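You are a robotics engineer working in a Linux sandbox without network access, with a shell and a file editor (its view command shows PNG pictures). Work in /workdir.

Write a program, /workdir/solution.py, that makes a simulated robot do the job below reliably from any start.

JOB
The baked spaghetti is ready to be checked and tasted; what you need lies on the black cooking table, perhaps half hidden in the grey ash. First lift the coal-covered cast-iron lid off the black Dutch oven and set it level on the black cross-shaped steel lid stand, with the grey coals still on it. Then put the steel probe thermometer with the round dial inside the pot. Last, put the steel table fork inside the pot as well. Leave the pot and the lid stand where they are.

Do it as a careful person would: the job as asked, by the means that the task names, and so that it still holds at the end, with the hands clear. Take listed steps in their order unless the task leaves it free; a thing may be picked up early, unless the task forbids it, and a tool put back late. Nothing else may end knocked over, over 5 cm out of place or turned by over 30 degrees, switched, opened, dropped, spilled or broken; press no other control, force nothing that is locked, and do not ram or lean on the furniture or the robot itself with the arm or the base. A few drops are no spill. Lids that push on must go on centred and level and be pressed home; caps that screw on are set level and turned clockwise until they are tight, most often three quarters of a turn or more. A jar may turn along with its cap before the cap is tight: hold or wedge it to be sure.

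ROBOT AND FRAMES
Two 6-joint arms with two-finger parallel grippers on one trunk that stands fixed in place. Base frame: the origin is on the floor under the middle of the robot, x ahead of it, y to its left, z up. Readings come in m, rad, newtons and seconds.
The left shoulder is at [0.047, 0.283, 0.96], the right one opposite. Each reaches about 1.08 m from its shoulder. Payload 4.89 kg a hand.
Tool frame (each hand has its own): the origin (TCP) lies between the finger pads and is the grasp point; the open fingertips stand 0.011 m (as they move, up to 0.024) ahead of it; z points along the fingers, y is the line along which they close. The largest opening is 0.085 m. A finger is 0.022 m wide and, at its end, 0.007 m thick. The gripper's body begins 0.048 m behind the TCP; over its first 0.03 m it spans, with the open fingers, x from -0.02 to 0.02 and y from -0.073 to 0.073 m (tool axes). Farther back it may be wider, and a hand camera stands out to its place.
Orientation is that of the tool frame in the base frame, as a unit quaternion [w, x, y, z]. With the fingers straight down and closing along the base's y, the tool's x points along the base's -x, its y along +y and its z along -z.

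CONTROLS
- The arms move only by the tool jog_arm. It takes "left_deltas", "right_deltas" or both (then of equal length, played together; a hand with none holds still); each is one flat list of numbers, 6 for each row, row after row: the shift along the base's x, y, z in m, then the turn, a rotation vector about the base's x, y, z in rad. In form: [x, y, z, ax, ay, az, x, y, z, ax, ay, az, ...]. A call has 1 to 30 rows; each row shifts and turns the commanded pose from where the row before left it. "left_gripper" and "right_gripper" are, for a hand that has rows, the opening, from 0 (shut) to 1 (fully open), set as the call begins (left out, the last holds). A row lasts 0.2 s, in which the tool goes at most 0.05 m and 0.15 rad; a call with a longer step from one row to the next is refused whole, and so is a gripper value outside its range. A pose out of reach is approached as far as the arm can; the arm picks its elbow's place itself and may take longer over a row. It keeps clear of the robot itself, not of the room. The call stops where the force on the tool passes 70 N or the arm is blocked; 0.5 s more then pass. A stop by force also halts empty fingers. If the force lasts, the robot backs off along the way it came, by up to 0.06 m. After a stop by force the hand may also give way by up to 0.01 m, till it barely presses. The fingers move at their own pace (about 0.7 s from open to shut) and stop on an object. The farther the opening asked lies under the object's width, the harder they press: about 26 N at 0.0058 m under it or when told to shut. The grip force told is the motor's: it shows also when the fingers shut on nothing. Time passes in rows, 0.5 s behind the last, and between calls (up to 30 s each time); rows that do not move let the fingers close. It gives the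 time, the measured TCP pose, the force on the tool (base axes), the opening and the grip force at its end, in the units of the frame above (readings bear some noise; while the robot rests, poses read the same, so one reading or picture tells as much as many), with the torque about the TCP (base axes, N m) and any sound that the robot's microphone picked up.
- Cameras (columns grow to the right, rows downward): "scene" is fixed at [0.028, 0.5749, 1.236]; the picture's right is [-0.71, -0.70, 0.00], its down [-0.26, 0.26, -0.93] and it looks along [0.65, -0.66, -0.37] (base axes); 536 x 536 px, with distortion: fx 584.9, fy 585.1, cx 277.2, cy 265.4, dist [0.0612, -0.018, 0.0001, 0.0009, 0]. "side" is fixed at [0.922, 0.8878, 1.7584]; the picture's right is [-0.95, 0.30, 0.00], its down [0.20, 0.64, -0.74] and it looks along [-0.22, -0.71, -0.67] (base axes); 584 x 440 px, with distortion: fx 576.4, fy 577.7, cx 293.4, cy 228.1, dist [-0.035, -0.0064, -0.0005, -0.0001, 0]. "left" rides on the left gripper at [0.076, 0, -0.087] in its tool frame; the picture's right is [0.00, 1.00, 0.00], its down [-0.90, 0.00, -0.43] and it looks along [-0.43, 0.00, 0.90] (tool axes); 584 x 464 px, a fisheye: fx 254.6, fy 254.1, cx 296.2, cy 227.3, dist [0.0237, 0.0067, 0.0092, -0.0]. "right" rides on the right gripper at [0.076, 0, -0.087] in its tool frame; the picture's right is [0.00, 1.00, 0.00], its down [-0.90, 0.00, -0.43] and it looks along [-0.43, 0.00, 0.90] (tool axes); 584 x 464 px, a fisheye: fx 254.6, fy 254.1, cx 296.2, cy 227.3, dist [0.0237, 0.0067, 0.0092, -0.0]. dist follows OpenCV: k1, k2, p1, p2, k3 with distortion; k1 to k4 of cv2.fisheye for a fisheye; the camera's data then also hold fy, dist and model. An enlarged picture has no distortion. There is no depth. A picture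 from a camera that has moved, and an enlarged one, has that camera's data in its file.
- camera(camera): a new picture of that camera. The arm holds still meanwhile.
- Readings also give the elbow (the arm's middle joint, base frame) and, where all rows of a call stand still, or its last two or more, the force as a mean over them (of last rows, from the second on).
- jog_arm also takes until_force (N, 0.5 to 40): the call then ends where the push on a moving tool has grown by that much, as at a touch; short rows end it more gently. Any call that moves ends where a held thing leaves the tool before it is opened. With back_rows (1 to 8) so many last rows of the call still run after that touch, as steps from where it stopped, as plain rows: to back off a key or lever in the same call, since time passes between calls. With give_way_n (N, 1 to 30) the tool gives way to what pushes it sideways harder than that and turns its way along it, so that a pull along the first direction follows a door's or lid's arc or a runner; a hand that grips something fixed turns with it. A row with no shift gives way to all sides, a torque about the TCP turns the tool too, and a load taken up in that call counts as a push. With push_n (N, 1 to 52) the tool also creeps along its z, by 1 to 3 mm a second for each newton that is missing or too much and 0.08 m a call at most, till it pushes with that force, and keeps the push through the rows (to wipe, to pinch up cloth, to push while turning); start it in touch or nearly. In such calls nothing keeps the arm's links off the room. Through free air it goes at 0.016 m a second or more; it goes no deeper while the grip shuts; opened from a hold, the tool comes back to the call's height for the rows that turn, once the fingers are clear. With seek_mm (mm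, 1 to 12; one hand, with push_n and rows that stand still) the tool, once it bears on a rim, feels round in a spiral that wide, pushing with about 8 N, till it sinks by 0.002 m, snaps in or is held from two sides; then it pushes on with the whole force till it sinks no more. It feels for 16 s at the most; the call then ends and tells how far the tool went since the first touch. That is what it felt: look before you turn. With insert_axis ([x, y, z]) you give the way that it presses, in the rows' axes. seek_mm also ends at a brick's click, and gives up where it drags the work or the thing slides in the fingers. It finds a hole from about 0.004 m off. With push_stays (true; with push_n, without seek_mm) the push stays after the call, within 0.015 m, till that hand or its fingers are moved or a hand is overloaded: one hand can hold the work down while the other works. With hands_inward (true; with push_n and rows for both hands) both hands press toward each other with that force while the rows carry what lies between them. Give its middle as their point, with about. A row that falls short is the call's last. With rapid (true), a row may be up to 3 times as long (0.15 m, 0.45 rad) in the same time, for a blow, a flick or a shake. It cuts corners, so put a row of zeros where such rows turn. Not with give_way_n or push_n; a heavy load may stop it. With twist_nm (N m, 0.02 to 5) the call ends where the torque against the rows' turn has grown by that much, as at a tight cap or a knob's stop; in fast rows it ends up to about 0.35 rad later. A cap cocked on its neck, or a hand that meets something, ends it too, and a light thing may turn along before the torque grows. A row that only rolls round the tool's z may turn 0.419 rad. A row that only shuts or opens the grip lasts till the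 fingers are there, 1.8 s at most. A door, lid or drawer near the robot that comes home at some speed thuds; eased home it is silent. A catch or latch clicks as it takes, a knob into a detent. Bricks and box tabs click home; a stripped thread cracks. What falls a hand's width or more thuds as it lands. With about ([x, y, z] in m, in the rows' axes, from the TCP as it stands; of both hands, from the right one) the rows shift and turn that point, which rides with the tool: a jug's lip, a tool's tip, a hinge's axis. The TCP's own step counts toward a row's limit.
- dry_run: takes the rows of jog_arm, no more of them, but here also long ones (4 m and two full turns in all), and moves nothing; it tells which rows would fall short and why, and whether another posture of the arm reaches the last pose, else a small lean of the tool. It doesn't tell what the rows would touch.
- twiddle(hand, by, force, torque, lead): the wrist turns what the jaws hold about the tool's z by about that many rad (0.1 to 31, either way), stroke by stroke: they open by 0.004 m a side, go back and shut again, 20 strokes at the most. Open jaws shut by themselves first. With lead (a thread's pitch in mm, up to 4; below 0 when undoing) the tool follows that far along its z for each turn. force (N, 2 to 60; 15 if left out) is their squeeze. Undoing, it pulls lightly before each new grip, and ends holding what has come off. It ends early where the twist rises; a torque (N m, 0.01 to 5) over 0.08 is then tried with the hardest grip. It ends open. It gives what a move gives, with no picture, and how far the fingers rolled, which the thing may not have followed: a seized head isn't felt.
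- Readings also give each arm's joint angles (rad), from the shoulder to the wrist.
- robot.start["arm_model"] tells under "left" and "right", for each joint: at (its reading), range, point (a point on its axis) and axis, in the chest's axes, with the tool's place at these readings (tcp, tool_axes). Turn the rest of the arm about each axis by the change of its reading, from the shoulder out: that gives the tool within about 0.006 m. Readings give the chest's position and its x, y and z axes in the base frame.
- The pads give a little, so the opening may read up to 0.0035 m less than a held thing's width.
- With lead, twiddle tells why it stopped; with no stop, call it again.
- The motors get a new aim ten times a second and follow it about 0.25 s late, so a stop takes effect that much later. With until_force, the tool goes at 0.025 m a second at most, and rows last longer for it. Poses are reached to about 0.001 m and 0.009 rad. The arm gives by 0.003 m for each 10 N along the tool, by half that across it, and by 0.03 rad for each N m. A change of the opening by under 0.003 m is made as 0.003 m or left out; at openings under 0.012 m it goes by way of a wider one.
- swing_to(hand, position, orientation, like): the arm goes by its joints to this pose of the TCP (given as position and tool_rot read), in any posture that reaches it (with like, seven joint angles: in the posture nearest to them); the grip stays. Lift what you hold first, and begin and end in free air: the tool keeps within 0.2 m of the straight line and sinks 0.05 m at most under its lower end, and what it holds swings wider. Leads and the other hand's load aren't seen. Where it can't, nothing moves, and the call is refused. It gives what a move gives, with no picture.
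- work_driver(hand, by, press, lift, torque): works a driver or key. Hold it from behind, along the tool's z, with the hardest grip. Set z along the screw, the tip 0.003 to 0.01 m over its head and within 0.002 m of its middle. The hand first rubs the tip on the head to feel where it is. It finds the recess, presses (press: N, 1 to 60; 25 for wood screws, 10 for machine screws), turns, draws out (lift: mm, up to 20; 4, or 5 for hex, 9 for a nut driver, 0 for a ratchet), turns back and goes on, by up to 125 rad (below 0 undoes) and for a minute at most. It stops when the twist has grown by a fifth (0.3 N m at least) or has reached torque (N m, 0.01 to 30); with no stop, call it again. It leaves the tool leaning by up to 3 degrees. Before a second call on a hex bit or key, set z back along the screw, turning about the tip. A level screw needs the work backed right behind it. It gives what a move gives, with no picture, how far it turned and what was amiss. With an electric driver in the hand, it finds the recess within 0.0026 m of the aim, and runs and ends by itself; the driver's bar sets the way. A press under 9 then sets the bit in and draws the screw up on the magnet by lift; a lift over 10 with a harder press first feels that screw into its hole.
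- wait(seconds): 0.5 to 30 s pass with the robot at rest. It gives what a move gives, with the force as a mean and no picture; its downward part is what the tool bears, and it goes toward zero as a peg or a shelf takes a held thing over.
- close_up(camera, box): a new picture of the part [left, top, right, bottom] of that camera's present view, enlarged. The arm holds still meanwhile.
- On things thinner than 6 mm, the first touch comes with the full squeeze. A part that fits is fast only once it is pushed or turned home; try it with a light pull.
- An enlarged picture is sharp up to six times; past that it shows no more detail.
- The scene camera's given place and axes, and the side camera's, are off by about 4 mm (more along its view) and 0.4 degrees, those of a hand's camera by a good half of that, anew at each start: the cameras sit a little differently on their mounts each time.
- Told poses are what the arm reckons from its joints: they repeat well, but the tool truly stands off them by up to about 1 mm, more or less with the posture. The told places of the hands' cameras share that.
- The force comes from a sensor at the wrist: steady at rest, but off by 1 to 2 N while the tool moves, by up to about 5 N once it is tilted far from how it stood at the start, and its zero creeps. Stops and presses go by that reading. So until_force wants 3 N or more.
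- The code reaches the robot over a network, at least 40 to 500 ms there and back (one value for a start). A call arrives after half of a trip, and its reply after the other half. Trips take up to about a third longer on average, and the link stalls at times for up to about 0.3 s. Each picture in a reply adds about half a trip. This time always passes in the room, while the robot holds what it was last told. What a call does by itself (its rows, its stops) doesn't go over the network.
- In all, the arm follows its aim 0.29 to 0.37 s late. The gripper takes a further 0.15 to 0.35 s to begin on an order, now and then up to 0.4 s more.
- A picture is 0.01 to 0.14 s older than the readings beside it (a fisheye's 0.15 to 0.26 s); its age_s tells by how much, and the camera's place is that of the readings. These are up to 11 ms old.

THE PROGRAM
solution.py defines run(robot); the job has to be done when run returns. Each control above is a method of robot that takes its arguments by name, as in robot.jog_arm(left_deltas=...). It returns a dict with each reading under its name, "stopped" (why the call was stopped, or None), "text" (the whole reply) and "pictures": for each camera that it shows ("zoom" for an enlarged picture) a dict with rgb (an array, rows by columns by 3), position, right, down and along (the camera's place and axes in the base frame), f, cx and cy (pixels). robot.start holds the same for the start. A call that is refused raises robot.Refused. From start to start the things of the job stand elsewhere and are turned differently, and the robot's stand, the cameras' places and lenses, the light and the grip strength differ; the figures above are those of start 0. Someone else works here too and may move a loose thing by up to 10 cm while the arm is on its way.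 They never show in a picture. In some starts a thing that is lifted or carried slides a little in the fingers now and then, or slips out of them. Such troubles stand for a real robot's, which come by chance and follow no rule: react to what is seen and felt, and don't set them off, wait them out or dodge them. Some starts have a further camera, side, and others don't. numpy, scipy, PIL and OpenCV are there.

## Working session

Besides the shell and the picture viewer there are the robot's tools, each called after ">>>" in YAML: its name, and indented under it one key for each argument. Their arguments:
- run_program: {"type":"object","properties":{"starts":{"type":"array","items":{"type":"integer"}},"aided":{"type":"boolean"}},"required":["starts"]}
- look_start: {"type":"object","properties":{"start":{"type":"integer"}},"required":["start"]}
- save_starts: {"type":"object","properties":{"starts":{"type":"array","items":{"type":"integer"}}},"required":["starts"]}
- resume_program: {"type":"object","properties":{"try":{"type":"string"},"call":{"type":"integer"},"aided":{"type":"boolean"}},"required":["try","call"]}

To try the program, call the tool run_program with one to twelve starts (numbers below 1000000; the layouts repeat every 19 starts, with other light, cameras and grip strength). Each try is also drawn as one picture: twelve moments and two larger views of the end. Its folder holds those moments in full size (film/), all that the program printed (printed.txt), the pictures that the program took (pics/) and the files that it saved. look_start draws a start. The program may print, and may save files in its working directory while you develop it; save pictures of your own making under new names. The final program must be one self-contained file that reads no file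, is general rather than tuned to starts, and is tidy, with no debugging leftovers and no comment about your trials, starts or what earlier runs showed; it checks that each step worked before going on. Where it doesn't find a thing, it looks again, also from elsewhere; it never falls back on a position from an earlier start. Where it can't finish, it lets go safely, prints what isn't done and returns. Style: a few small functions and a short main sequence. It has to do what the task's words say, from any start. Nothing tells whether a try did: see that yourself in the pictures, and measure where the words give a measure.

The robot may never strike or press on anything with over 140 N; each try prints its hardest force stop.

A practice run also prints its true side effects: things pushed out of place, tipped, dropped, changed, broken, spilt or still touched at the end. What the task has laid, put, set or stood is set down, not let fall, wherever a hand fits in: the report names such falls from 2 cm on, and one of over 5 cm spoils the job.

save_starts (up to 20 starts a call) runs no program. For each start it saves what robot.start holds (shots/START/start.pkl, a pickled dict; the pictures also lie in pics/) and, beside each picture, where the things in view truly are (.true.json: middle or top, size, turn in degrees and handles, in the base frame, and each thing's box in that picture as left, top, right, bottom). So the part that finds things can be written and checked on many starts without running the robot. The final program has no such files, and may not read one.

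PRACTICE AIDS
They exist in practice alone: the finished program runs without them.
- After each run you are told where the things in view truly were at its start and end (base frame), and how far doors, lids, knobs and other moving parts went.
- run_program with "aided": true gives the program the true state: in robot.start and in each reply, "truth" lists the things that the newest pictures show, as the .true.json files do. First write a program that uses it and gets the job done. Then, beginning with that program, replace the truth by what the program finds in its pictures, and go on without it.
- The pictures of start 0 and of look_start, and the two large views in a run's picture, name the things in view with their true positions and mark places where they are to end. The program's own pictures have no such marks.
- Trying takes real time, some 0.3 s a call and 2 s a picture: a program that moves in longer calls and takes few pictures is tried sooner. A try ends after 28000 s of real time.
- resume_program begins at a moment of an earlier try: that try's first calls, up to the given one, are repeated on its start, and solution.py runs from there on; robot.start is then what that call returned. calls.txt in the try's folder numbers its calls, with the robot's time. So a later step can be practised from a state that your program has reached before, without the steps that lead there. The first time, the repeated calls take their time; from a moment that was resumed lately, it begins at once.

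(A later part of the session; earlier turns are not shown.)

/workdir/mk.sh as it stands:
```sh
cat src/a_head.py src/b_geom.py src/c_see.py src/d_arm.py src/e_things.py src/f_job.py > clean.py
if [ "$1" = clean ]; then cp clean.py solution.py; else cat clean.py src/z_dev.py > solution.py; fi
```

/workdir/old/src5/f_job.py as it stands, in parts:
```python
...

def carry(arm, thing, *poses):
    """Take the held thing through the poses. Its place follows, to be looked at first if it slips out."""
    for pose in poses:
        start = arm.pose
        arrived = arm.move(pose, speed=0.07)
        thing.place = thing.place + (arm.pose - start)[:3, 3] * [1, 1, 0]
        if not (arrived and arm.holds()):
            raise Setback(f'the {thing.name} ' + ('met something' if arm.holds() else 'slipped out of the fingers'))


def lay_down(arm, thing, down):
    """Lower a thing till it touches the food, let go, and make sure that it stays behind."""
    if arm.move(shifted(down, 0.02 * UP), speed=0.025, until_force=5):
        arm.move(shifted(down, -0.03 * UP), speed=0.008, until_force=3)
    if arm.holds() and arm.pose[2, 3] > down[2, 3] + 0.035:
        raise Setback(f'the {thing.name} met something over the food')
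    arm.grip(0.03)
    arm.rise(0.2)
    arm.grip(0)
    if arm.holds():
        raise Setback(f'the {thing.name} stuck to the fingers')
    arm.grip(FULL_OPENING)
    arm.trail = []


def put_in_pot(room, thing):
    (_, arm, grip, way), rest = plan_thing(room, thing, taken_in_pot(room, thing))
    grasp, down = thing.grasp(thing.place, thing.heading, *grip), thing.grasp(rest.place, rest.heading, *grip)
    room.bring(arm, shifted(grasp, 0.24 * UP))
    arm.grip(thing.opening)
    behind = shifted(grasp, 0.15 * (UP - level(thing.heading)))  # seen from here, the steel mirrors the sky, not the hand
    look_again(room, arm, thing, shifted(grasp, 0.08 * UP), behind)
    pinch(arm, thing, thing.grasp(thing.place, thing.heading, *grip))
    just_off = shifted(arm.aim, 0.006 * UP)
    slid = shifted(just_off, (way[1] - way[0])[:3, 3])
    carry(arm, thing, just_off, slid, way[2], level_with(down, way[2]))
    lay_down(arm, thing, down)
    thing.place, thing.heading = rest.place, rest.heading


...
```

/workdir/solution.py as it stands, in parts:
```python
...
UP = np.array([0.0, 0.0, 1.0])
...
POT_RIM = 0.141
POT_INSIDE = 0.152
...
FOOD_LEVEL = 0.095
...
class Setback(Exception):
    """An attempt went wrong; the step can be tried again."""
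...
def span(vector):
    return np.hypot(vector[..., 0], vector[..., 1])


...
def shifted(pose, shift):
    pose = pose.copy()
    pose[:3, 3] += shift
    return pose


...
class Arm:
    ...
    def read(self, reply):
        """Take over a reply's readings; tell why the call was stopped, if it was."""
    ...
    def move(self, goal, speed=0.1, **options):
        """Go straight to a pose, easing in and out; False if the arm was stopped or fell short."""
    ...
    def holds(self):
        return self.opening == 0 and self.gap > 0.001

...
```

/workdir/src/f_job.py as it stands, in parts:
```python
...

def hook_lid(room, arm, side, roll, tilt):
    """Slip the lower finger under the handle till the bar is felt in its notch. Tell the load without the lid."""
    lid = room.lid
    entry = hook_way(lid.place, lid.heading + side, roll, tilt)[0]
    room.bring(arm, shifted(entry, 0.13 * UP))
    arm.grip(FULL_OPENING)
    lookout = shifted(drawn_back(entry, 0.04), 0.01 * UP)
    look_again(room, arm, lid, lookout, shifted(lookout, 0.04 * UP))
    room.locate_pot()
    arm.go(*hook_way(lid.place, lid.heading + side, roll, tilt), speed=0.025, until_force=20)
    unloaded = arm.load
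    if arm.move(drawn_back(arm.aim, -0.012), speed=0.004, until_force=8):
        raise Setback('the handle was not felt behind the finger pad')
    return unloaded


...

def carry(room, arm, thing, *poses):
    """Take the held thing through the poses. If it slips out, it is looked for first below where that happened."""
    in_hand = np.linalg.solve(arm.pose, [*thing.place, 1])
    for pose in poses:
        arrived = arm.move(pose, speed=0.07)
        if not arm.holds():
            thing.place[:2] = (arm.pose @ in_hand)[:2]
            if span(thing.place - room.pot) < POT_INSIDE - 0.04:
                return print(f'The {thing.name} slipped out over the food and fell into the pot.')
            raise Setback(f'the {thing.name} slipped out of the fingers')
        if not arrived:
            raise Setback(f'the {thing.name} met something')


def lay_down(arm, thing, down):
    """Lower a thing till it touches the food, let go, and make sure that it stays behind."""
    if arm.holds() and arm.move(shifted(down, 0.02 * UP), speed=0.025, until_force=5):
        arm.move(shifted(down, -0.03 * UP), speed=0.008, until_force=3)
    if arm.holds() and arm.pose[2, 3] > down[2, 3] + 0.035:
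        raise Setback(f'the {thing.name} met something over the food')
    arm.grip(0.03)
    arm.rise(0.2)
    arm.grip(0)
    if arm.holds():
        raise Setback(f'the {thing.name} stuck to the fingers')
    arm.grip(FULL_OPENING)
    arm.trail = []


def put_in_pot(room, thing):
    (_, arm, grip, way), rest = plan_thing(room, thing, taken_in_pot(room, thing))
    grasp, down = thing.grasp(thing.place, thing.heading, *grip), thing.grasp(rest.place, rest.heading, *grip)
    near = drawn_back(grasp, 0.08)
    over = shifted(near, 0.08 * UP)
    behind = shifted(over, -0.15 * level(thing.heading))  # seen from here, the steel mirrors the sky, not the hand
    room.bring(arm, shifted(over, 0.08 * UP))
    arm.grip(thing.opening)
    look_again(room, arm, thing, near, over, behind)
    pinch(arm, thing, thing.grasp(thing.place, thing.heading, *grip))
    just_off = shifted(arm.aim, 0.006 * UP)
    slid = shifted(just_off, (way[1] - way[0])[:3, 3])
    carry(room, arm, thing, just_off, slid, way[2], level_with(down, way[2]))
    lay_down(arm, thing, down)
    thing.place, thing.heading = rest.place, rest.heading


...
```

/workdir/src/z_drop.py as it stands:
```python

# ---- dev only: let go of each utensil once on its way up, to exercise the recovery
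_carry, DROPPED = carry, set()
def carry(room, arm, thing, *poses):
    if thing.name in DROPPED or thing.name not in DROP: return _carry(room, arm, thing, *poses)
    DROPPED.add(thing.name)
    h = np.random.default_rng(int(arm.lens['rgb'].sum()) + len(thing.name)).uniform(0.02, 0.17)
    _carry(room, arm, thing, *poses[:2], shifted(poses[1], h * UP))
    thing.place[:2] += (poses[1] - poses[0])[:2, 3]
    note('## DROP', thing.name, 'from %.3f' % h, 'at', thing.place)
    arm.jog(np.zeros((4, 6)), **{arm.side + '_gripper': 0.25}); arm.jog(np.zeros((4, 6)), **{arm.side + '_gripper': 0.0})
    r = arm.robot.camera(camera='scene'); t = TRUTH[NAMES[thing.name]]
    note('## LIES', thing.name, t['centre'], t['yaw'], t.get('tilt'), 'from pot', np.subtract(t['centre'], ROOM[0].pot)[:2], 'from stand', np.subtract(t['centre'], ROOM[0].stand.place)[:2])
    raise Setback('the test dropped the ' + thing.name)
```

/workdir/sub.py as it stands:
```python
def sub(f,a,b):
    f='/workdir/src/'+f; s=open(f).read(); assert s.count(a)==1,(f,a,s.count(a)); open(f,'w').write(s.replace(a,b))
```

```bash
cd /workdir && awk '/## plan thermometer/{f=1} f' runs/038_start139/trace.txt | head -24 | cut -c1-150; echo; awk '/## plan lid/{f=1} f' runs/038_start140/trace.txt | head -40 | cut -c1-150
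```

```text
## plan thermometer right [  0. -90.] [0.06 0.  ] [0.03  0.052 0.095] -46
170.7 swing l [0.42 0.5  1.22] f [0.3 0.  0.2] g 0.0853 
173.1 swing r [ 0.671 -0.029  0.996] f [ 0.5 -0.2  0.2] g 0.0853 
176.4 jog_a r [ 0.671 -0.029  0.996] f [ 0.7 -0.3  0.2] g 0.0504 
180.4 jog_a r [ 0.671 -0.029  0.836] f [ 0.4 -0.3  0.5] g 0.0499 
   fit 1 thermometer 0.90 [ 0.67  -0.073  0.7  ] -92
## again thermometer [ 0.67  -0.073  0.7  ] -92 ERR [-0. -2.  0.] -1.7
184.1 jog_a r [ 0.671 -0.032  0.836] f [ 0.   0.3 -0.2] g 0.0504 
185.7 jog_a r [ 0.671 -0.032  0.836] f [ 0.1  0.2 -0.2] g 0.0504 
189.1 jog_a r [ 0.671 -0.021  0.787] f [0.7 0.2 0.1] g 0.0499 
195.4 jog_a r [ 0.671 -0.016  0.757] f [0.1 0.  0.3] g 0.0499 
198.8 jog_a r [ 0.671 -0.016  0.757] f [0.  0.1 0. ] g 0.0096 
200.4 jog_a r [ 0.671 -0.016  0.763] f [ 0.6 -0.6 -0.5] g 0.0096 
203.3 jog_a r [ 0.731 -0.016  0.763] f [-0.5 -0.2 -0.2] g 0.0096 
208.9 jog_a r [ 0.732 -0.014  0.943] f [ 0.   0.  -0.7] g 0.0096 
214.7 jog_a r [ 0.8   -0.245  0.944] f [ 0.  -0.5  0.2] g 0.0 ight hand): the held thing left the tool; the commanded pose is now th
218.0 jog_a r [ 0.8   -0.245  0.944] f [ 0.1 -0.1  0.3] g 0.0299 
222.6 jog_a r [ 0.8   -0.245  1.143] f [ 0.9 -0.7 -0.1] g 0.0299 
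225.9 jog_a r [ 0.8   -0.245  1.143] f [ 0.9 -0.7 -0.3] g 0.0 
229.3 jog_a r [ 0.8   -0.245  1.143] f [ 0.9 -0.5  0. ] g 0.0853 
## plan fork right [ 24. 180.] [0.   0.15] [ 0.017 -0.03   0.095] -15
235.7 swing r [0.591 0.204 0.95 ] f [ 0.6 -0.5 -0.3] g 0.0853 
238.9 jog_a r [0.592 0.204 0.949] f [ 0.6 -0.1 -0.2] g 0.0403 
243.0 jog_a r [0.592 0.204 0.79 ] f [-0.3 -0.3  0. ] g 0.0403 

## plan lid right [ 90. -90.  60.  30.]
 57.2 swing l [0.42 0.5  1.22] f [ 0.   0.1 -0.6] g 0.0851 
 60.0 swing r [ 0.763 -0.355  1.056] f [1.1 0.7 1.3] g 0.0851 
 62.7 jog_a r [ 0.734 -0.355  0.963] f [1.4 0.7 1.7] g 0.0851 
   fit 1 handle 0.68 [ 0.752 -0.356  0.889] -90
   fit 3 handle 0.66 [ 0.756 -0.355  0.886] -92
## again lid [ 0.756 -0.355  0.886] -92 ERR [ 0.2  2.  -0.5] 0.5
 68.2 jog_a r [ 0.764 -0.355  0.924] f [1.  0.8 1.3] g 0.0851 
   BAR [ 1.9 32.5 19.1] tilt 0 tq [-0.05, 0.29, -0.14]
 71.5 jog_a r [ 0.79  -0.356  0.905] f [ 2.8 -0.9  7.3] g 0.0847 
   BAR [  1.4  34.7 -15.7] tilt 0 tq [-0.03, 0.74, -0.02]
 74.6 jog_a r [ 0.794 -0.357  0.904] f [0.7 0.6 1.8] g 0.0851 ight hand): the force on the tool changed by as much as was asked; the
   BAR [  0.6  34.2 -20.9] tilt 0 tq [0.0, 0.36, -0.09]
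 76.5 jog_a r [ 0.789 -0.356  0.903] f [1.6 0.5 1.4] g 0.0851 
   BAR [  2.2  31.9 -15.4] tilt 0 tq [0.01, 0.36, -0.1]
 79.0 jog_a r [ 0.764 -0.355  0.924] f [1.5 0.8 1.1] g 0.0851 
   BAR [ 1.9 31.6 20.1] tilt 0 tq [-0.02, 0.32, -0.13]
 82.2 jog_a r [ 0.734 -0.355  0.963] f [1.4 0.4 1.2] g 0.0851 
 87.3 jog_a r [ 0.764 -0.356  1.057] f [1.4 0.8 1. ] g 0.0851 
 90.9 swing r [ 0.712 -0.311  1.158] f [0.2 0.7 0.1] g 0.0851 
 95.3 swing r [ 0.721 -0.406  1.158] f [0.7 0.2 0.4] g 0.0851 
   fit 2 ash 0.96 [ 0.76  -0.355  0.883] 0
   fit 2 handle 0.82 [ 0.758 -0.355  0.888] -92 | 0.38 [ 0.752 -0.341  0.906] -80 | 0.37 [ 0.761 -0.368  0.866] 70
## found lid [ 0.758 -0.355  0.888] -92 ERR [-0.4  1.6  0.9] 0.5
 98.5 swing r [ 0.42 -0.5   1.22] f [ 0.1  0.3 -0.5] g 0.0851 
100.5 swing l [0.78  0.259 1.061] f [ 0.4  0.1 -1.7] g 0.0851 
104.9 swing l [0.728 0.107 1.061] f [ 1.6  0.8 -0.2] g 0.0851 
   fit 2 stand 0.83 [0.818 0.161 0.703] 0 | 0.27 [0.749 0.157 0.694] 2 | 0.25 [0.802 0.217 0.713] -18
## found lid stand [0.818 0.161 0.7  ] 0 ERR [-2.  1.  0.] 0.0
## plan lid right [ 90. -90.  60.  30.]
109.3 swing l [0.42 0.5  1.22] f [ 0.9  0.  -0.6] g 0.0851 
112.1 swing r [ 0.765 -0.355  1.055] f [1.1 0.6 1.5] g 0.0851 
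114.9 jog_a r [ 0.735 -0.355  0.962] f [0.9 1.1 1.5] g 0.0851 
   fit 1 handle 0.66 [ 0.756 -0.355  0.888] -92
   fit 3 handle 0.66 [ 0.758 -0.354  0.886] -92
## again lid [ 0.758 -0.354  0.886] -92 ERR [-0.4  2.6 -0.6] 0.5
120.4 jog_a r [ 0.765 -0.355  0.923] f [1.  0.6 1.4] g 0.0851 
   BAR [ 2.4 31.8 19.1] tilt 0 tq [-0.05, 0.34, -0.08]
123.7 jog_a r [ 0.79  -0.356  0.903] f [0.9 0.9 1.9] g 0.0851 
   BAR [  2.2  31.9 -16.2] tilt 0 tq [-0.05, 0.36, -0.14]
```

View /workdir/runs/038_start139/film.png

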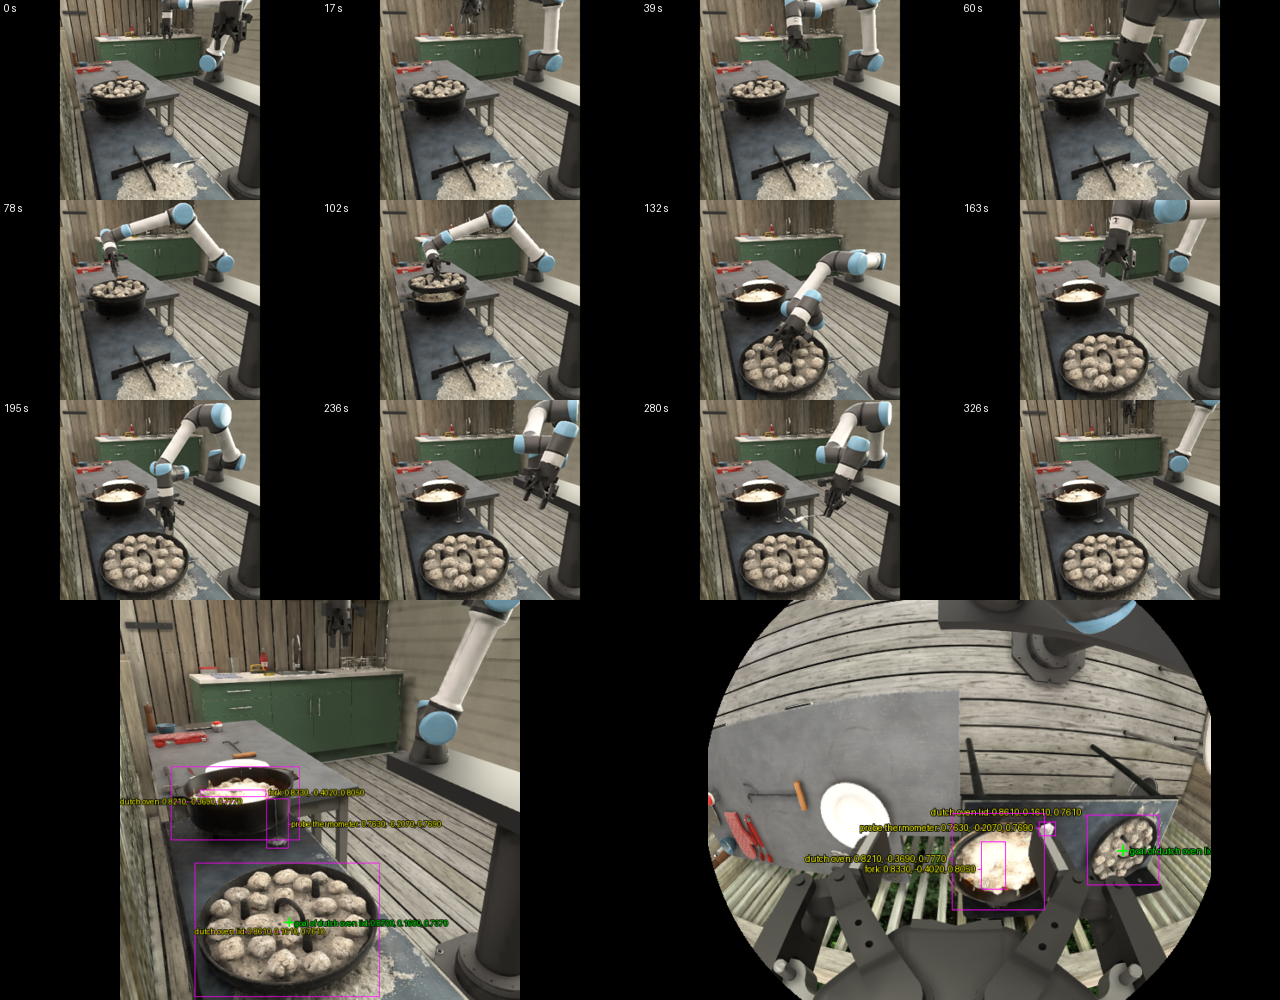

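```bash
cd /workdir && python3 - <<'E'
from sub import sub
sub('f_job.py','''            if span(thing.place - room.pot) < POT_INSIDE - 0.04:
                return print(f'The {thing.name} slipped out over the food and fell into the pot.')
''','')
sub('f_job.py','def carry(room, arm, thing, *poses):','def carry(arm, thing, *poses):')
sub('f_job.py','    carry(room, arm, thing, just_off,','    carry(arm, thing, just_off,')
sub('f_job.py','''    if arm.holds() and arm.move(shifted(down, 0.02 * UP), speed=0.025, until_force=5):
        arm.move(shifted(down, -0.03 * UP), speed=0.008, until_force=3)
    if arm.holds() and arm.pose[2, 3] > down[2, 3] + 0.035:
        raise Setback(f'the {thing.name} met something over the food')
''','''    if arm.move(shifted(down, 0.02 * UP), speed=0.025, until_force=5):
        arm.move(shifted(down, -0.03 * UP), speed=0.008, until_force=3)
    height = arm.pose[2, 3] - down[2, 3]
    if not arm.holds():
        if height > POT_RIM - FOOD_LEVEL:
            raise Setback(f'the {thing.name} slipped out over the pot')
        print(f'The {thing.name} slipped out just over the food, below the rim.')
    elif height > 0.035:
        raise Setback(f'the {thing.name} met something over the food')
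''')
s=open('/workdir/src/z_drop.py').read().replace('(room, arm,','(arm,'); open('/workdir/src/z_drop.py','w').write(s)
E
sh mk.sh clean; sed -n '/^def pinch/,/^def persist/p' solution.py; awk 'length>120' solution.py; python3 -c "import clean"; grep -nE "truth|open\(|pickle|start [0-9]" solution.py
```

```text
def pinch(arm, thing, grasp):
    """Feel down to the thing and close on it. Where the table is in the way, the fingertips stay just over it."""
    arm.go(level_with(drawn_back(grasp, 0.08), arm.aim), until_force=6)
    arm.go(drawn_back(grasp, 0.08), drawn_back(grasp, 0.03), until_force=6)
    if not arm.move(grasp, speed=0.01, until_force=5):
        if arm.pose[2, 3] > grasp[2, 3] + 0.012:
            raise Setback(f'the fingers met something over the {thing.name}')
        arm.go(shifted(arm.aim, 0.002 * UP))
    arm.grip(0)
    if not arm.holds():
        raise Setback(f'the fingers missed the {thing.name}')


def carry(arm, thing, *poses):
    """Take the held thing through the poses. If it slips out, it is looked for first below where that happened."""
    in_hand = np.linalg.solve(arm.pose, [*thing.place, 1])
    for pose in poses:
        arrived = arm.move(pose, speed=0.07)
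        if not arm.holds():
            thing.place[:2] = (arm.pose @ in_hand)[:2]
            raise Setback(f'the {thing.name} slipped out of the fingers')
        if not arrived:
            raise Setback(f'the {thing.name} met something')


def lay_down(arm, thing, down):
    """Lower a thing till it touches the food, let go, and make sure that it stays behind."""
    if arm.move(shifted(down, 0.02 * UP), speed=0.025, until_force=5):
        arm.move(shifted(down, -0.03 * UP), speed=0.008, until_force=3)
    height = arm.pose[2, 3] - down[2, 3]
    if not arm.holds():
        if height > POT_RIM - FOOD_LEVEL:
            raise Setback(f'the {thing.name} slipped out over the pot')
        print(f'The {thing.name} slipped out just over the food, below the rim.')
    elif height > 0.035:
        raise Setback(f'the {thing.name} met something over the food')
    arm.grip(0.03)
    arm.rise(0.2)
    arm.grip(0)
    if arm.holds():
        raise Setback(f'the {thing.name} stuck to the fingers')
    arm.grip(FULL_OPENING)
    arm.trail = []


def put_in_pot(room, thing):
    (_, arm, grip, way), rest = plan_thing(room, thing, taken_in_pot(room, thing))
    grasp, down = thing.grasp(thing.place, thing.heading, *grip), thing.grasp(rest.place, rest.heading, *grip)
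    near = drawn_back(grasp, 0.08)
    over = shifted(near, 0.08 * UP)
    behind = shifted(over, -0.15 * level(thing.heading))  # seen from here, the steel mirrors the sky, not the hand
    room.bring(arm, shifted(over, 0.08 * UP))
    arm.grip(thing.opening)
    look_again(room, arm, thing, near, over, behind)
    pinch(arm, thing, thing.grasp(thing.place, thing.heading, *grip))
    just_off = shifted(arm.aim, 0.006 * UP)
    slid = shifted(just_off, (way[1] - way[0])[:3, 3])
    carry(arm, thing, just_off, slid, way[2], level_with(down, way[2]))
    lay_down(arm, thing, down)
    thing.place, thing.heading = rest.place, rest.heading


# ---------------------------------------------------------------- the job

def persist(step, room, thing):
```

>>> run_program:
  starts: [200,201,202,203,204,205,206,207,208,209]

```text
start 200: the program ran to its end; ended at 315 s after 115 calls; force stops 0; side effects: none; picture: runs/039_start200/film.png
truly, at the start (base frame, m): dutch oven lid middle [0.939, -0.088, 0.868], turned -90.0 degrees; lid stand top top [0.92, 0.26, 0.737], turned -135.0 degrees; probe thermometer middle [0.72, 0.029, 0.714], turned -90.0 degrees; dutch oven middle [0.937, -0.087, 0.777], turned -90.0 degrees; fork middle [0.761, 0.305, 0.71], turned 0.0 degrees; ashed coal middle [0.837, -0.159, 0.862], turned -14.0 degrees; ashed coal middle [0.807, -0.059, 0.859], turned 61.0 degrees; ashed coal middle [0.87, -0.201, 0.861], turned -115.0 degrees; ashed coal middle [0.848, -0.103, 0.861], turned -50.0 degrees; ashed coal middle [0.897, -0.125, 0.862], turned -3.0 degrees; ashed coal middle [0.88, -0.058, 0.863], turned 155.0 degrees; ashed coal middle [0.923, -0.215, 0.861], turned 29.0 degrees; ashed coal middle [0.84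, -0.01, 0.858], turned -110.0 degrees; ashed coal middle [0.935, -0.159, 0.866], turned 13.0 degrees; ashed coal middle [0.874, 0.03, 0.865], turned 2.0 degrees
truly, at the end (base frame, m): dutch oven lid middle [0.911, 0.262, 0.761], turned -90.0 degrees; lid stand top top [0.92, 0.26, 0.737], turned -135.0 degrees; probe thermometer middle [0.895, -0.162, 0.803], turned 165.0 degrees; dutch oven middle [0.937, -0.087, 0.777], turned -90.0 degrees; fork middle [0.958, -0.06, 0.806], turned 1.0 degrees
truly, parts that move: thermometer needle turns from -83 (shut) to 186 (open) degrees: -0.6 at the start, -0.6 to -0.6 on the way, -0.6 at the end; wire bail turns from 0 (shut) to 90 (open) degrees: -0 at the start, -0 to -0 on the way, -0 at the end
Done: lid on its stand
Done: thermometer in the pot
Done: fork in the pot

start 201: the program ran to its end; ended at 412 s after 206 calls; force stops 0; side effects: none; picture: runs/039_start201/film.png
truly, at the start (base frame, m): dutch oven lid middle [0.756, -0.323, 0.863], turned -3.0 degrees; lid stand top top [0.77, 0.16, 0.737], turned -135.0 degrees; probe thermometer middle [0.57, -0.071, 0.714], turned -90.0 degrees; dutch oven middle [0.755, -0.324, 0.777], turned -3.0 degrees; fork middle [0.61, 0.205, 0.71], turned 0.0 degrees; ashed coal middle [0.638, -0.272, 0.86], turned 102.0 degrees; ashed coal middle [0.672, -0.225, 0.857], turned 69.0 degrees; ashed coal middle [0.627, -0.331, 0.857], turned 26.0 degrees; ashed coal middle [0.678, -0.326, 0.86], turned -168.0 degrees; ashed coal middle [0.712, -0.285, 0.858], turned -56.0 degrees; ashed coal middle [0.727, -0.236, 0.861], turned -170.0 degrees; ashed coal middle [0.635, -0.382, 0.862], turned 89.0 degrees; ashed coal middle [0.74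, -0.191, 0.857], turned 160.0 degrees; ashed coal middle [0.723, -0.38, 0.86], turned -117.0 degrees; ashed coal middle [0.673, -0.418, 0.856], turned -23.0 degrees; wire bail middle [0.762, -0.229, 0.835], turned to -0.0 degrees (shut 0.0, open 90.0)
truly, at the end (base frame, m): dutch oven lid middle [0.756, -0.323, 0.863], turned -3.0 degrees; lid stand top top [0.77, 0.16, 0.737], turned -135.0 degrees; probe thermometer middle [0.57, -0.071, 0.714], turned -90.0 degrees; dutch oven middle [0.755, -0.324, 0.777], turned -3.0 degrees; fork middle [0.61, 0.205, 0.71], turned 0.0 degrees; ashed coal middle [0.636, -0.383, 0.862], turned 91.0 degrees
truly, parts that move: wire bail turns from 0 (shut) to 90 (open) degrees: -0 at the start, -0 to -0 on the way, -0 at the end; thermometer needle turns from -83 (shut) to 186 (open) degrees: -0.6 at the start, -0.6 to -0.6 on the way, -0.6 at the end
Trying again, as the right arm was stopped on its way.
Trying again, as the right arm was stopped on its way.
Trying again, as the right arm was stopped on its way.
Trying again, as the right arm was stopped on its way.
Trying again, as the right arm was stopped on its way.
Trying again, as the right arm was stopped on its way.
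Not done: lid on its stand, thermometer in the pot, fork in the pot (every attempt at the lid failed)

start 202: the program ran to its end; ended at 294 s after 114 calls; force stops 0; side effects: none; picture: runs/039_start202/film.png
truly, at the start (base frame, m): dutch oven lid middle [0.794, -0.364, 0.863], turned 89.0 degrees; lid stand top top [0.87, 0.16, 0.737], turned -135.0 degrees; probe thermometer middle [0.67, -0.071, 0.714], turned -90.0 degrees; dutch oven middle [0.796, -0.365, 0.777], turned 89.0 degrees; fork middle [0.71, 0.205, 0.71], turned 0.0 degrees; ashed coal middle [0.673, -0.332, 0.857], turned 151.0 degrees; ashed coal middle [0.705, -0.275, 0.86], turned -94.0 degrees; ashed coal middle [0.663, -0.384, 0.857], turned -108.0 degrees; ashed coal middle [0.742, -0.319, 0.861], turned -56.0 degrees; ashed coal middle [0.758, -0.242, 0.862], turned -14.0 degrees; ashed coal middle [0.709, -0.396, 0.861], turned -78.0 degrees; wire bail middle [0.701, -0.361, 0.835], turned to -0.0 degrees (shut 0.0, open 90.0); ashed coal middle [0.699, -0.451, 0.857], turned 160.0 degrees; ashed coal middle [0.799, -0.293, 0.861], turned -168.0 degrees; ashed coal middle [0.758, -0.409, 0.858], turned 35.0 degrees; ashed coal middle [0.813, -0.238, 0.856], turned -152.0 degrees
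truly, at the end (base frame, m): dutch oven lid middle [0.86, 0.163, 0.761], turned 120.0 degrees; lid stand top top [0.87, 0.16, 0.737], turned -135.0 degrees; probe thermometer middle [0.828, -0.31, 0.805], turned -50.0 degrees; dutch oven middle [0.796, -0.365, 0.777], turned 89.0 degrees; fork middle [0.812, -0.397, 0.807], turned -15.0 degrees
truly, parts that move: wire bail turns from 0 (shut) to 90 (open) degrees: -0 at the start, -0 to -0 on the way, -0 at the end; thermometer needle turns from -83 (shut) to 186 (open) degrees: -0.6 at the start, -0.6 to -0.6 on the way, -0.6 at the end
Done: lid on its stand
Done: thermometer in the pot
Done: fork in the pot

start 203: the program ran to its end; ended at 310 s after 117 calls; force stops 0; side effects: none; picture: runs/039_start203/film.png
truly, at the start (base frame, m): dutch oven lid middle [0.658, -0.312, 0.863], turned -88.0 degrees; lid stand top top [0.72, 0.21, 0.737], turned -135.0 degrees; probe thermometer middle [0.52, -0.021, 0.714], turned -90.0 degrees; dutch oven middle [0.657, -0.311, 0.777], turned -88.0 degrees; fork middle [0.56, 0.255, 0.71], turned 0.0 degrees; ashed coal middle [0.599, -0.284, 0.86], turned 158.0 degrees; ashed coal middle [0.567, -0.33, 0.859], turned -47.0 degrees; ashed coal middle [0.649, -0.235, 0.86], turned 107.0 degrees; ashed coal middle [0.618, -0.35, 0.858], turned -1.0 degrees; ashed coal middle [0.532, -0.29, 0.858], turned 62.0 degrees; ashed coal middle [0.557, -0.238, 0.856], turned -108.0 degrees; ashed coal middle [0.59, -0.197, 0.862], turned 3.0 degrees; ashed coal middle [0.692, -0.266, 0.858], turned -142.0 degrees; ashed coal middle [0.557, -0.385, 0.86], turned -13.0 degrees; ashed coal middle [0.657, -0.383, 0.861], turned 15.0 degrees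; ashed coal middle [0.64, -0.185, 0.857], turned -60.0 degrees
truly, at the end (base frame, m): dutch oven lid middle [0.705, 0.215, 0.761], turned -148.0 degrees; lid stand top top [0.72, 0.21, 0.737], turned -135.0 degrees; probe thermometer middle [0.657, -0.363, 0.8], turned -158.0 degrees; dutch oven middle [0.657, -0.311, 0.777], turned -88.0 degrees; fork middle [0.676, -0.281, 0.806], turned -2.0 degrees
truly, parts that move: thermometer needle turns from -83 (shut) to 186 (open) degrees: -0.6 at the start, -0.6 to -0.6 on the way, -0.6 at the end; wire bail turns from 0 (shut) to 90 (open) degrees: -0 at the start, -0 to -0 on the way, -0 at the end
Done: lid on its stand
Done: thermometer in the pot
Done: fork in the pot

start 204: the program ran to its end; ended at 305 s after 117 calls; force stops 0; side effects: none; picture: runs/039_start204/film.png
truly, at the start (base frame, m): dutch oven lid middle [0.778, -0.246, 0.863], turned 90.0 degrees; lid stand top top [0.77, 0.16, 0.737], turned -135.0 degrees; probe thermometer middle [0.57, -0.071, 0.714], turned -90.0 degrees; dutch oven middle [0.78, -0.247, 0.777], turned 90.0 degrees; fork middle [0.61, 0.205, 0.71], turned 0.0 degrees; ashed coal middle [0.685, -0.335, 0.857], turned 161.0 degrees; ashed coal middle [0.693, -0.279, 0.861], turned -77.0 degrees; ashed coal middle [0.648, -0.269, 0.857], turned -107.0 degrees; ashed coal middle [0.734, -0.367, 0.86], turned -165.0 degrees; ashed coal middle [0.656, -0.217, 0.857], turned 152.0 degrees; ashed coal middle [0.743, -0.292, 0.858], turned 36.0 degrees; wire bail middle [0.685, -0.245, 0.835], turned to -0.0 degrees (shut 0.0, open 90.0); ashed coal middle [0.725, -0.202, 0.861], turned -55.0 degrees; ashed coal middle [0.786,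 -0.323, 0.86], turned -75.0 degrees; ashed coal middle [0.793, -0.374, 0.857], turned 118.0 degrees; ashed coal middle [0.687, -0.159, 0.86], turned -93.0 degrees
truly, at the end (base frame, m): dutch oven lid middle [0.757, 0.163, 0.761], turned -155.0 degrees; lid stand top top [0.77, 0.16, 0.737], turned -135.0 degrees; probe thermometer middle [0.779, -0.295, 0.803], turned -166.0 degrees; dutch oven middle [0.78, -0.247, 0.777], turned 90.0 degrees; fork middle [0.799, -0.217, 0.804], turned 0.0 degrees
truly, parts that move: wire bail turns from 0 (shut) to 90 (open) degrees: -0 at the start, -0 to -0 on the way, -0 at the end; thermometer needle turns from -83 (shut) to 186 (open) degrees: -0.6 at the start, -0.6 to -0.6 on the way, -0.6 at the end
Done: lid on its stand
Done: thermometer in the pot
Done: fork in the pot

start 205: the program ran to its end; ended at 329 s after 115 calls; force stops 0; side effects: none; picture: runs/039_start205/film.png
truly, at the start (base frame, m): dutch oven lid middle [0.663, -0.401, 0.863], turned -167.0 degrees; lid stand top top [0.72, 0.11, 0.737], turned -135.0 degrees; probe thermometer middle [0.52, -0.121, 0.714], turned -90.0 degrees; dutch oven middle [0.663, -0.399, 0.777], turned -167.0 degrees; fork middle [0.56, 0.155, 0.71], turned 0.0 degrees; ashed coal middle [0.537, -0.358, 0.858], turned 168.0 degrees; ashed coal middle [0.572, -0.315, 0.86], turned -92.0 degrees; ashed coal middle [0.535, -0.413, 0.856], turned -48.0 degrees; ashed coal middle [0.617, -0.368, 0.858], turned -80.0 degrees; ashed coal middle [0.593, -0.413, 0.861], turned -64.0 degrees; ashed coal middle [0.627, -0.314, 0.859], turned -126.0 degrees; ashed coal middle [0.552, -0.466, 0.862], turned 89.0 degrees; ashed coal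 middle [0.66, -0.272, 0.858], turned -17.0 degrees; ashed coal middle [0.679, -0.337, 0.86], turned 79.0 degrees; ashed coal middle [0.631, -0.463, 0.861], turned 47.0 degrees; ashed coal middle [0.598, -0.509, 0.86], turned 10.0 degrees
truly, at the end (base frame, m): dutch oven lid middle [0.707, 0.114, 0.761], turned -152.0 degrees; lid stand top top [0.72, 0.11, 0.737], turned -135.0 degrees; probe thermometer middle [0.663, -0.458, 0.797], turned -165.0 degrees; dutch oven middle [0.663, -0.399, 0.777], turned -167.0 degrees; fork middle [0.68, -0.376, 0.806], turned -2.0 degrees
truly, parts that move: thermometer needle turns from -83 (shut) to 186 (open) degrees: -0.6 at the start, -0.6 to -0.6 on the way, -0.6 at the end; wire bail turns from 0 (shut) to 90 (open) degrees: -0 at the start, -0 to -0 on the way, -0 at the end
Done: lid on its stand
Done: thermometer in the pot
Done: fork in the pot

start 206: the program ran to its end; ended at 303 s after 116 calls; force stops 0; side effects: none; picture: runs/039_start206/film.png
truly, at the start (base frame, m): dutch oven lid middle [0.793, -0.401, 0.863], turned 175.0 degrees; lid stand top top [0.82, 0.11, 0.737], turned -135.0 degrees; probe thermometer middle [0.62, -0.121, 0.714], turned -90.0 degrees; dutch oven middle [0.794, -0.399, 0.777], turned 175.0 degrees; fork middle [0.66, 0.155, 0.71], turned 0.0 degrees; ashed coal middle [0.668, -0.374, 0.856], turned -66.0 degrees; ashed coal middle [0.687, -0.322, 0.858], turned 150.0 degrees; ashed coal middle [0.668, -0.429, 0.862], turned 72.0 degrees; ashed coal middle [0.723, -0.391, 0.861], turned -81.0 degrees; ashed coal middle [0.733, -0.291, 0.86], turned -110.0 degrees; ashed coal middle [0.76, -0.355, 0.858], turned -97.0 degrees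; ashed coal middle [0.698, -0.483, 0.86], turned -8.0 degrees; ashed coal middle [0.744, -0.45, 0.861], turned 30.0 degrees; ashed coal middle [0.785, -0.308, 0.859], turned -144.0 degrees; ashed coal middle [0.828, -0.345, 0.86], turned 61.0 degrees; ashed coal middle [0.752, -0.52, 0.857], turned -123.0 degrees
truly, at the end (base frame, m): dutch oven lid middle [0.809, 0.107, 0.761], turned -136.0 degrees; lid stand top top [0.82, 0.11, 0.737], turned -135.0 degrees; probe thermometer middle [0.79, -0.45, 0.803], turned -160.0 degrees; dutch oven middle [0.794, -0.399, 0.777], turned 175.0 degrees; fork middle [0.81, -0.373, 0.806], turned 0.0 degrees
truly, parts that move: thermometer needle turns from -83 (shut) to 186 (open) degrees: -0.6 at the start, -0.6 to -0.6 on the way, -0.6 at the end; wire bail turns from 0 (shut) to 90 (open) degrees: -0 at the start, -0 to -0 on the way, -0 at the end
Done: lid on its stand
Done: thermometer in the pot
Done: fork in the pot

start 207: the program ran to its end; ended at 309 s after 113 calls; force stops 0; side effects: none; picture: runs/039_start207/film.png
truly, at the start (base frame, m): dutch oven lid middle [0.685, -0.325, 0.863], turned 175.0 degrees; lid stand top top [0.72, 0.21, 0.737], turned -135.0 degrees; probe thermometer middle [0.52, -0.021, 0.714], turned -90.0 degrees; dutch oven middle [0.686, -0.323, 0.777], turned 175.0 degrees; fork middle [0.56, 0.255, 0.71], turned 0.0 degrees; ashed coal middle [0.58, -0.245, 0.858], turned 149.0 degrees; ashed coal middle [0.56, -0.296, 0.856], turned -67.0 degrees; ashed coal middle [0.56, -0.352, 0.862], turned 71.0 degrees; ashed coal middle [0.626, -0.215, 0.86], turned -110.0 degrees; ashed coal middle [0.615, -0.314, 0.861], turned -82.0 degrees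; ashed coal middle [0.652, -0.279, 0.858], turned -98.0 degrees; ashed coal middle [0.678, -0.231, 0.859], turned -145.0 degrees; ashed coal middle [0.636, -0.373, 0.861], turned 29.0 degrees; ashed coal middle [0.589, -0.406, 0.86], turned -8.0 degrees; ashed coal middle [0.721, -0.269, 0.86], turned 60.0 degrees; ashed coal middle [0.723, -0.202, 0.858], turned -36.0 degrees
truly, at the end (base frame, m): dutch oven lid middle [0.704, 0.206, 0.761], turned 174.0 degrees; lid stand top top [0.72, 0.21, 0.737], turned -135.0 degrees; probe thermometer middle [0.682, -0.411, 0.807], turned -166.0 degrees; dutch oven middle [0.686, -0.323, 0.777], turned 175.0 degrees; fork middle [0.706, -0.296, 0.806], turned -15.0 degrees
truly, parts that move: thermometer needle turns from -83 (shut) to 186 (open) degrees: -0.6 at the start, -0.6 to -0.6 on the way, -0.6 at the end; wire bail turns from 0 (shut) to 90 (open) degrees: -0 at the start, -0 to -0 on the way, -0 at the end
Done: lid on its stand
Done: thermometer in the pot
Done: fork in the pot

start 208: the program ran to its end; ended at 312 s after 116 calls; force stops 0; side effects: none; picture: runs/039_start208/film.png
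truly, at the start (base frame, m): dutch oven lid middle [0.725, -0.325, 0.863], turned 179.0 degrees; lid stand top top [0.77, 0.21, 0.737], turned -135.0 degrees; probe thermometer middle [0.57, -0.021, 0.714], turned -90.0 degrees; dutch oven middle [0.726, -0.323, 0.777], turned 179.0 degrees; fork middle [0.61, 0.255, 0.71], turned 0.0 degrees; ashed coal middle [0.613, -0.254, 0.858], turned 154.0 degrees; ashed coal middle [0.598, -0.307, 0.856], turned -62.0 degrees; ashed coal middle [0.657, -0.22, 0.86], turned -106.0 degrees; ashed coal middle [0.654, -0.32, 0.861], turned -77.0 degrees; ashed coal middle [0.603, -0.362, 0.862], turned 76.0 degrees; ashed coal middle [0.689, -0.282, 0.858], turned -93.0 degrees; ashed coal middle [0.711, -0.232, 0.859], turned -140.0 degrees; ashed coal middle [0.68, -0.378, 0.861], turned 34.0 degrees; ashed coal middle [0.753, -0.199, 0.858], turned -31.0 degrees; ashed coal middle [0.637, -0.414, 0.86], turned -3.0 degrees; ashed coal middle [0.756, -0.266, 0.86], turned 65.0 degrees
truly, at the end (base frame, m): dutch oven lid middle [0.756, 0.216, 0.761], turned -156.0 degrees; lid stand top top [0.77, 0.21, 0.737], turned -135.0 degrees; probe thermometer middle [0.724, -0.385, 0.804], turned -165.0 degrees; dutch oven middle [0.726, -0.323, 0.777], turned 179.0 degrees; fork middle [0.746, -0.296, 0.806], turned -1.0 degrees
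truly, parts that move: thermometer needle turns from -83 (shut) to 186 (open) degrees: -0.6 at the start, -0.6 to -0.6 on the way, -0.6 at the end; wire bail turns from 0 (shut) to 90 (open) degrees: -0 at the start, -0 to -0 on the way, -0 at the end
Done: lid on its stand
Done: thermometer in the pot
Done: fork in the pot

start 209: the program ran to its end; ended at 300 s after 116 calls; force stops 0; side effects: none; picture: runs/039_start209/film.png
truly, at the start (base frame, m): dutch oven lid middle [0.78, -0.179, 0.863], turned 91.0 degrees; lid stand top top [0.77, 0.16, 0.737], turned -135.0 degrees; probe thermometer middle [0.57, -0.071, 0.714], turned -90.0 degrees; dutch oven middle [0.782, -0.18, 0.777], turned 91.0 degrees; fork middle [0.61, 0.205, 0.71], turned 0.0 degrees; ashed coal middle [0.65, -0.204, 0.857], turned -106.0 degrees; ashed coal middle [0.657, -0.152, 0.857], turned 153.0 degrees; ashed coal middle [0.696, -0.214, 0.861], turned -76.0 degrees; ashed coal middle [0.689, -0.27, 0.857], turned 163.0 degrees; ashed coal middle [0.688, -0.094, 0.86], turned -92.0 degrees; wire bail middle [0.687, -0.18, 0.835], turned to -0.0 degrees (shut 0.0, open 90.0); ashed coal middle [0.726, -0.136, 0.861], turned -54.0 degrees; ashed coal middle [0.746, -0.225, 0.858], turned 38.0 degrees; ashed coal middle [0.738, -0.301, 0.86], turned -164.0 degrees; ashed coal middle [0.739, -0.058, 0.862], turned -12.0 degrees; ashed coal middle [0.782, -0.108, 0.861], turned -165.0 degrees
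truly, at the end (base frame, m): dutch oven lid middle [0.757, 0.164, 0.761], turned -154.0 degrees; lid stand top top [0.77, 0.16, 0.737], turned -135.0 degrees; probe thermometer middle [0.872, -0.207, 0.866], turned 8.0 degrees; dutch oven middle [0.782, -0.18, 0.777], turned 91.0 degrees; fork middle [0.8, -0.148, 0.804], turned 0.0 degrees
truly, parts that move: wire bail turns from 0 (shut) to 90 (open) degrees: -0 at the start, -0 to -0 on the way, -0 at the end; thermometer needle turns from -83 (shut) to 186 (open) degrees: -0.6 at the start, -0.6 to -0.6 on the way, -0.6 at the end
Done: lid on its stand
The thermometer slipped out just over the food, below the rim.
Done: thermometer in the pot
Done: fork in the pot
```

```bash
cd /workdir && sed -n '18,50p' runs/039_start201/calls.txt | cut -c1-220; ls runs/039_start201/pics | head -40 | tr '\n' ' '; ls runs/039_start201/film; sed -n '66,92p' runs/039_start209/calls.txt | cut -c1-160
```

```text
18 20.2 s wait
19 20.3 s close_up
20 25.2 s swing_to
21 26.3 s wait
22 26.4 s close_up
23 29.8 s swing_to
24 30.9 s wait
25 30.9 s close_up
26 34.9 s swing_to
27 36.7 s swing_to
28 37.8 s wait
29 37.8 s close_up
30 41.3 s swing_to
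31 42.4 s wait
32 42.4 s close_up
33 47.1 s swing_to
34 48.1 s wait
35 48.2 s close_up
36 51.5 s swing_to
37 52.6 s wait
38 52.6 s close_up
39 55.9 s swing_to
40 58.0 s swing_to
41 60.7 s jog_arm
42 61.8 s wait
43 61.9 s close_up
44 66.0 s jog_arm
45 69.3 s jog_arm
46 74.8 s jog_arm
47 78.5 s jog_arm
48 80.0 s jog_arm
49 81.3 s jog_arm
50 83.0 s jog_arm
000_left.json 000_left.png 000_right.json 000_right.png 000_scene.json 000_scene.png 000_side.json 000_side.png 003_zoom.json 003_zoom.png 007_zoom.json 007_zoom.png 010_zoom.json 010_zoom.png 015_zoom.json 015_zoom.png 018_zoom.json 018_zoom.png 022_zoom.json 022_zoom.png 026_zoom.json 026_zoom.png 030_zoom.json 030_zoom.png 035_zoom.json 035_zoom.png 039_zoom.json 039_zoom.png 043_zoom.json 043_zoom.png 046_zoom.json 046_zoom.png 053_zoom.json 053_zoom.png 073_zoom.json 073_zoom.png 077_zoom.json 077_zoom.png 082_zoom.json 082_zoom.png 00_0s.png
01_25s.png
02_42s.png
03_69s.png
04_92s.png
05_109s.png
06_144s.png
07_174s.png
08_221s.png
09_282s.png
10_332s.png
11_412s.png
66 142.4 s swing_to
67 143.6 s wait
68 143.9 s close_up
69 147.2 s swing_to
70 148.4 s wait
71 148.7 s close_up
72 152.4 s swing_to
73 155.3 s swing_to
74 158.3 s jog_arm
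75 162.1 s jog_arm
76 163.3 s wait
77 163.5 s close_up
78 165.0 s jog_arm
79 166.4 s jog_arm
80 169.6 s jog_arm
81 175.6 s jog_arm
82 178.8 s jog_arm
83 180.2 s jog_arm
84 182.6 s jog_arm
85 188.0 s jog_arm
86 194.7 s jog_arm
87 198.9 s jog_arm
88 203.1 s jog_arm
89 206.2 s jog_arm
90 210.6 s jog_arm
91 213.5 s jog_arm
92 216.9 s jog_arm
```

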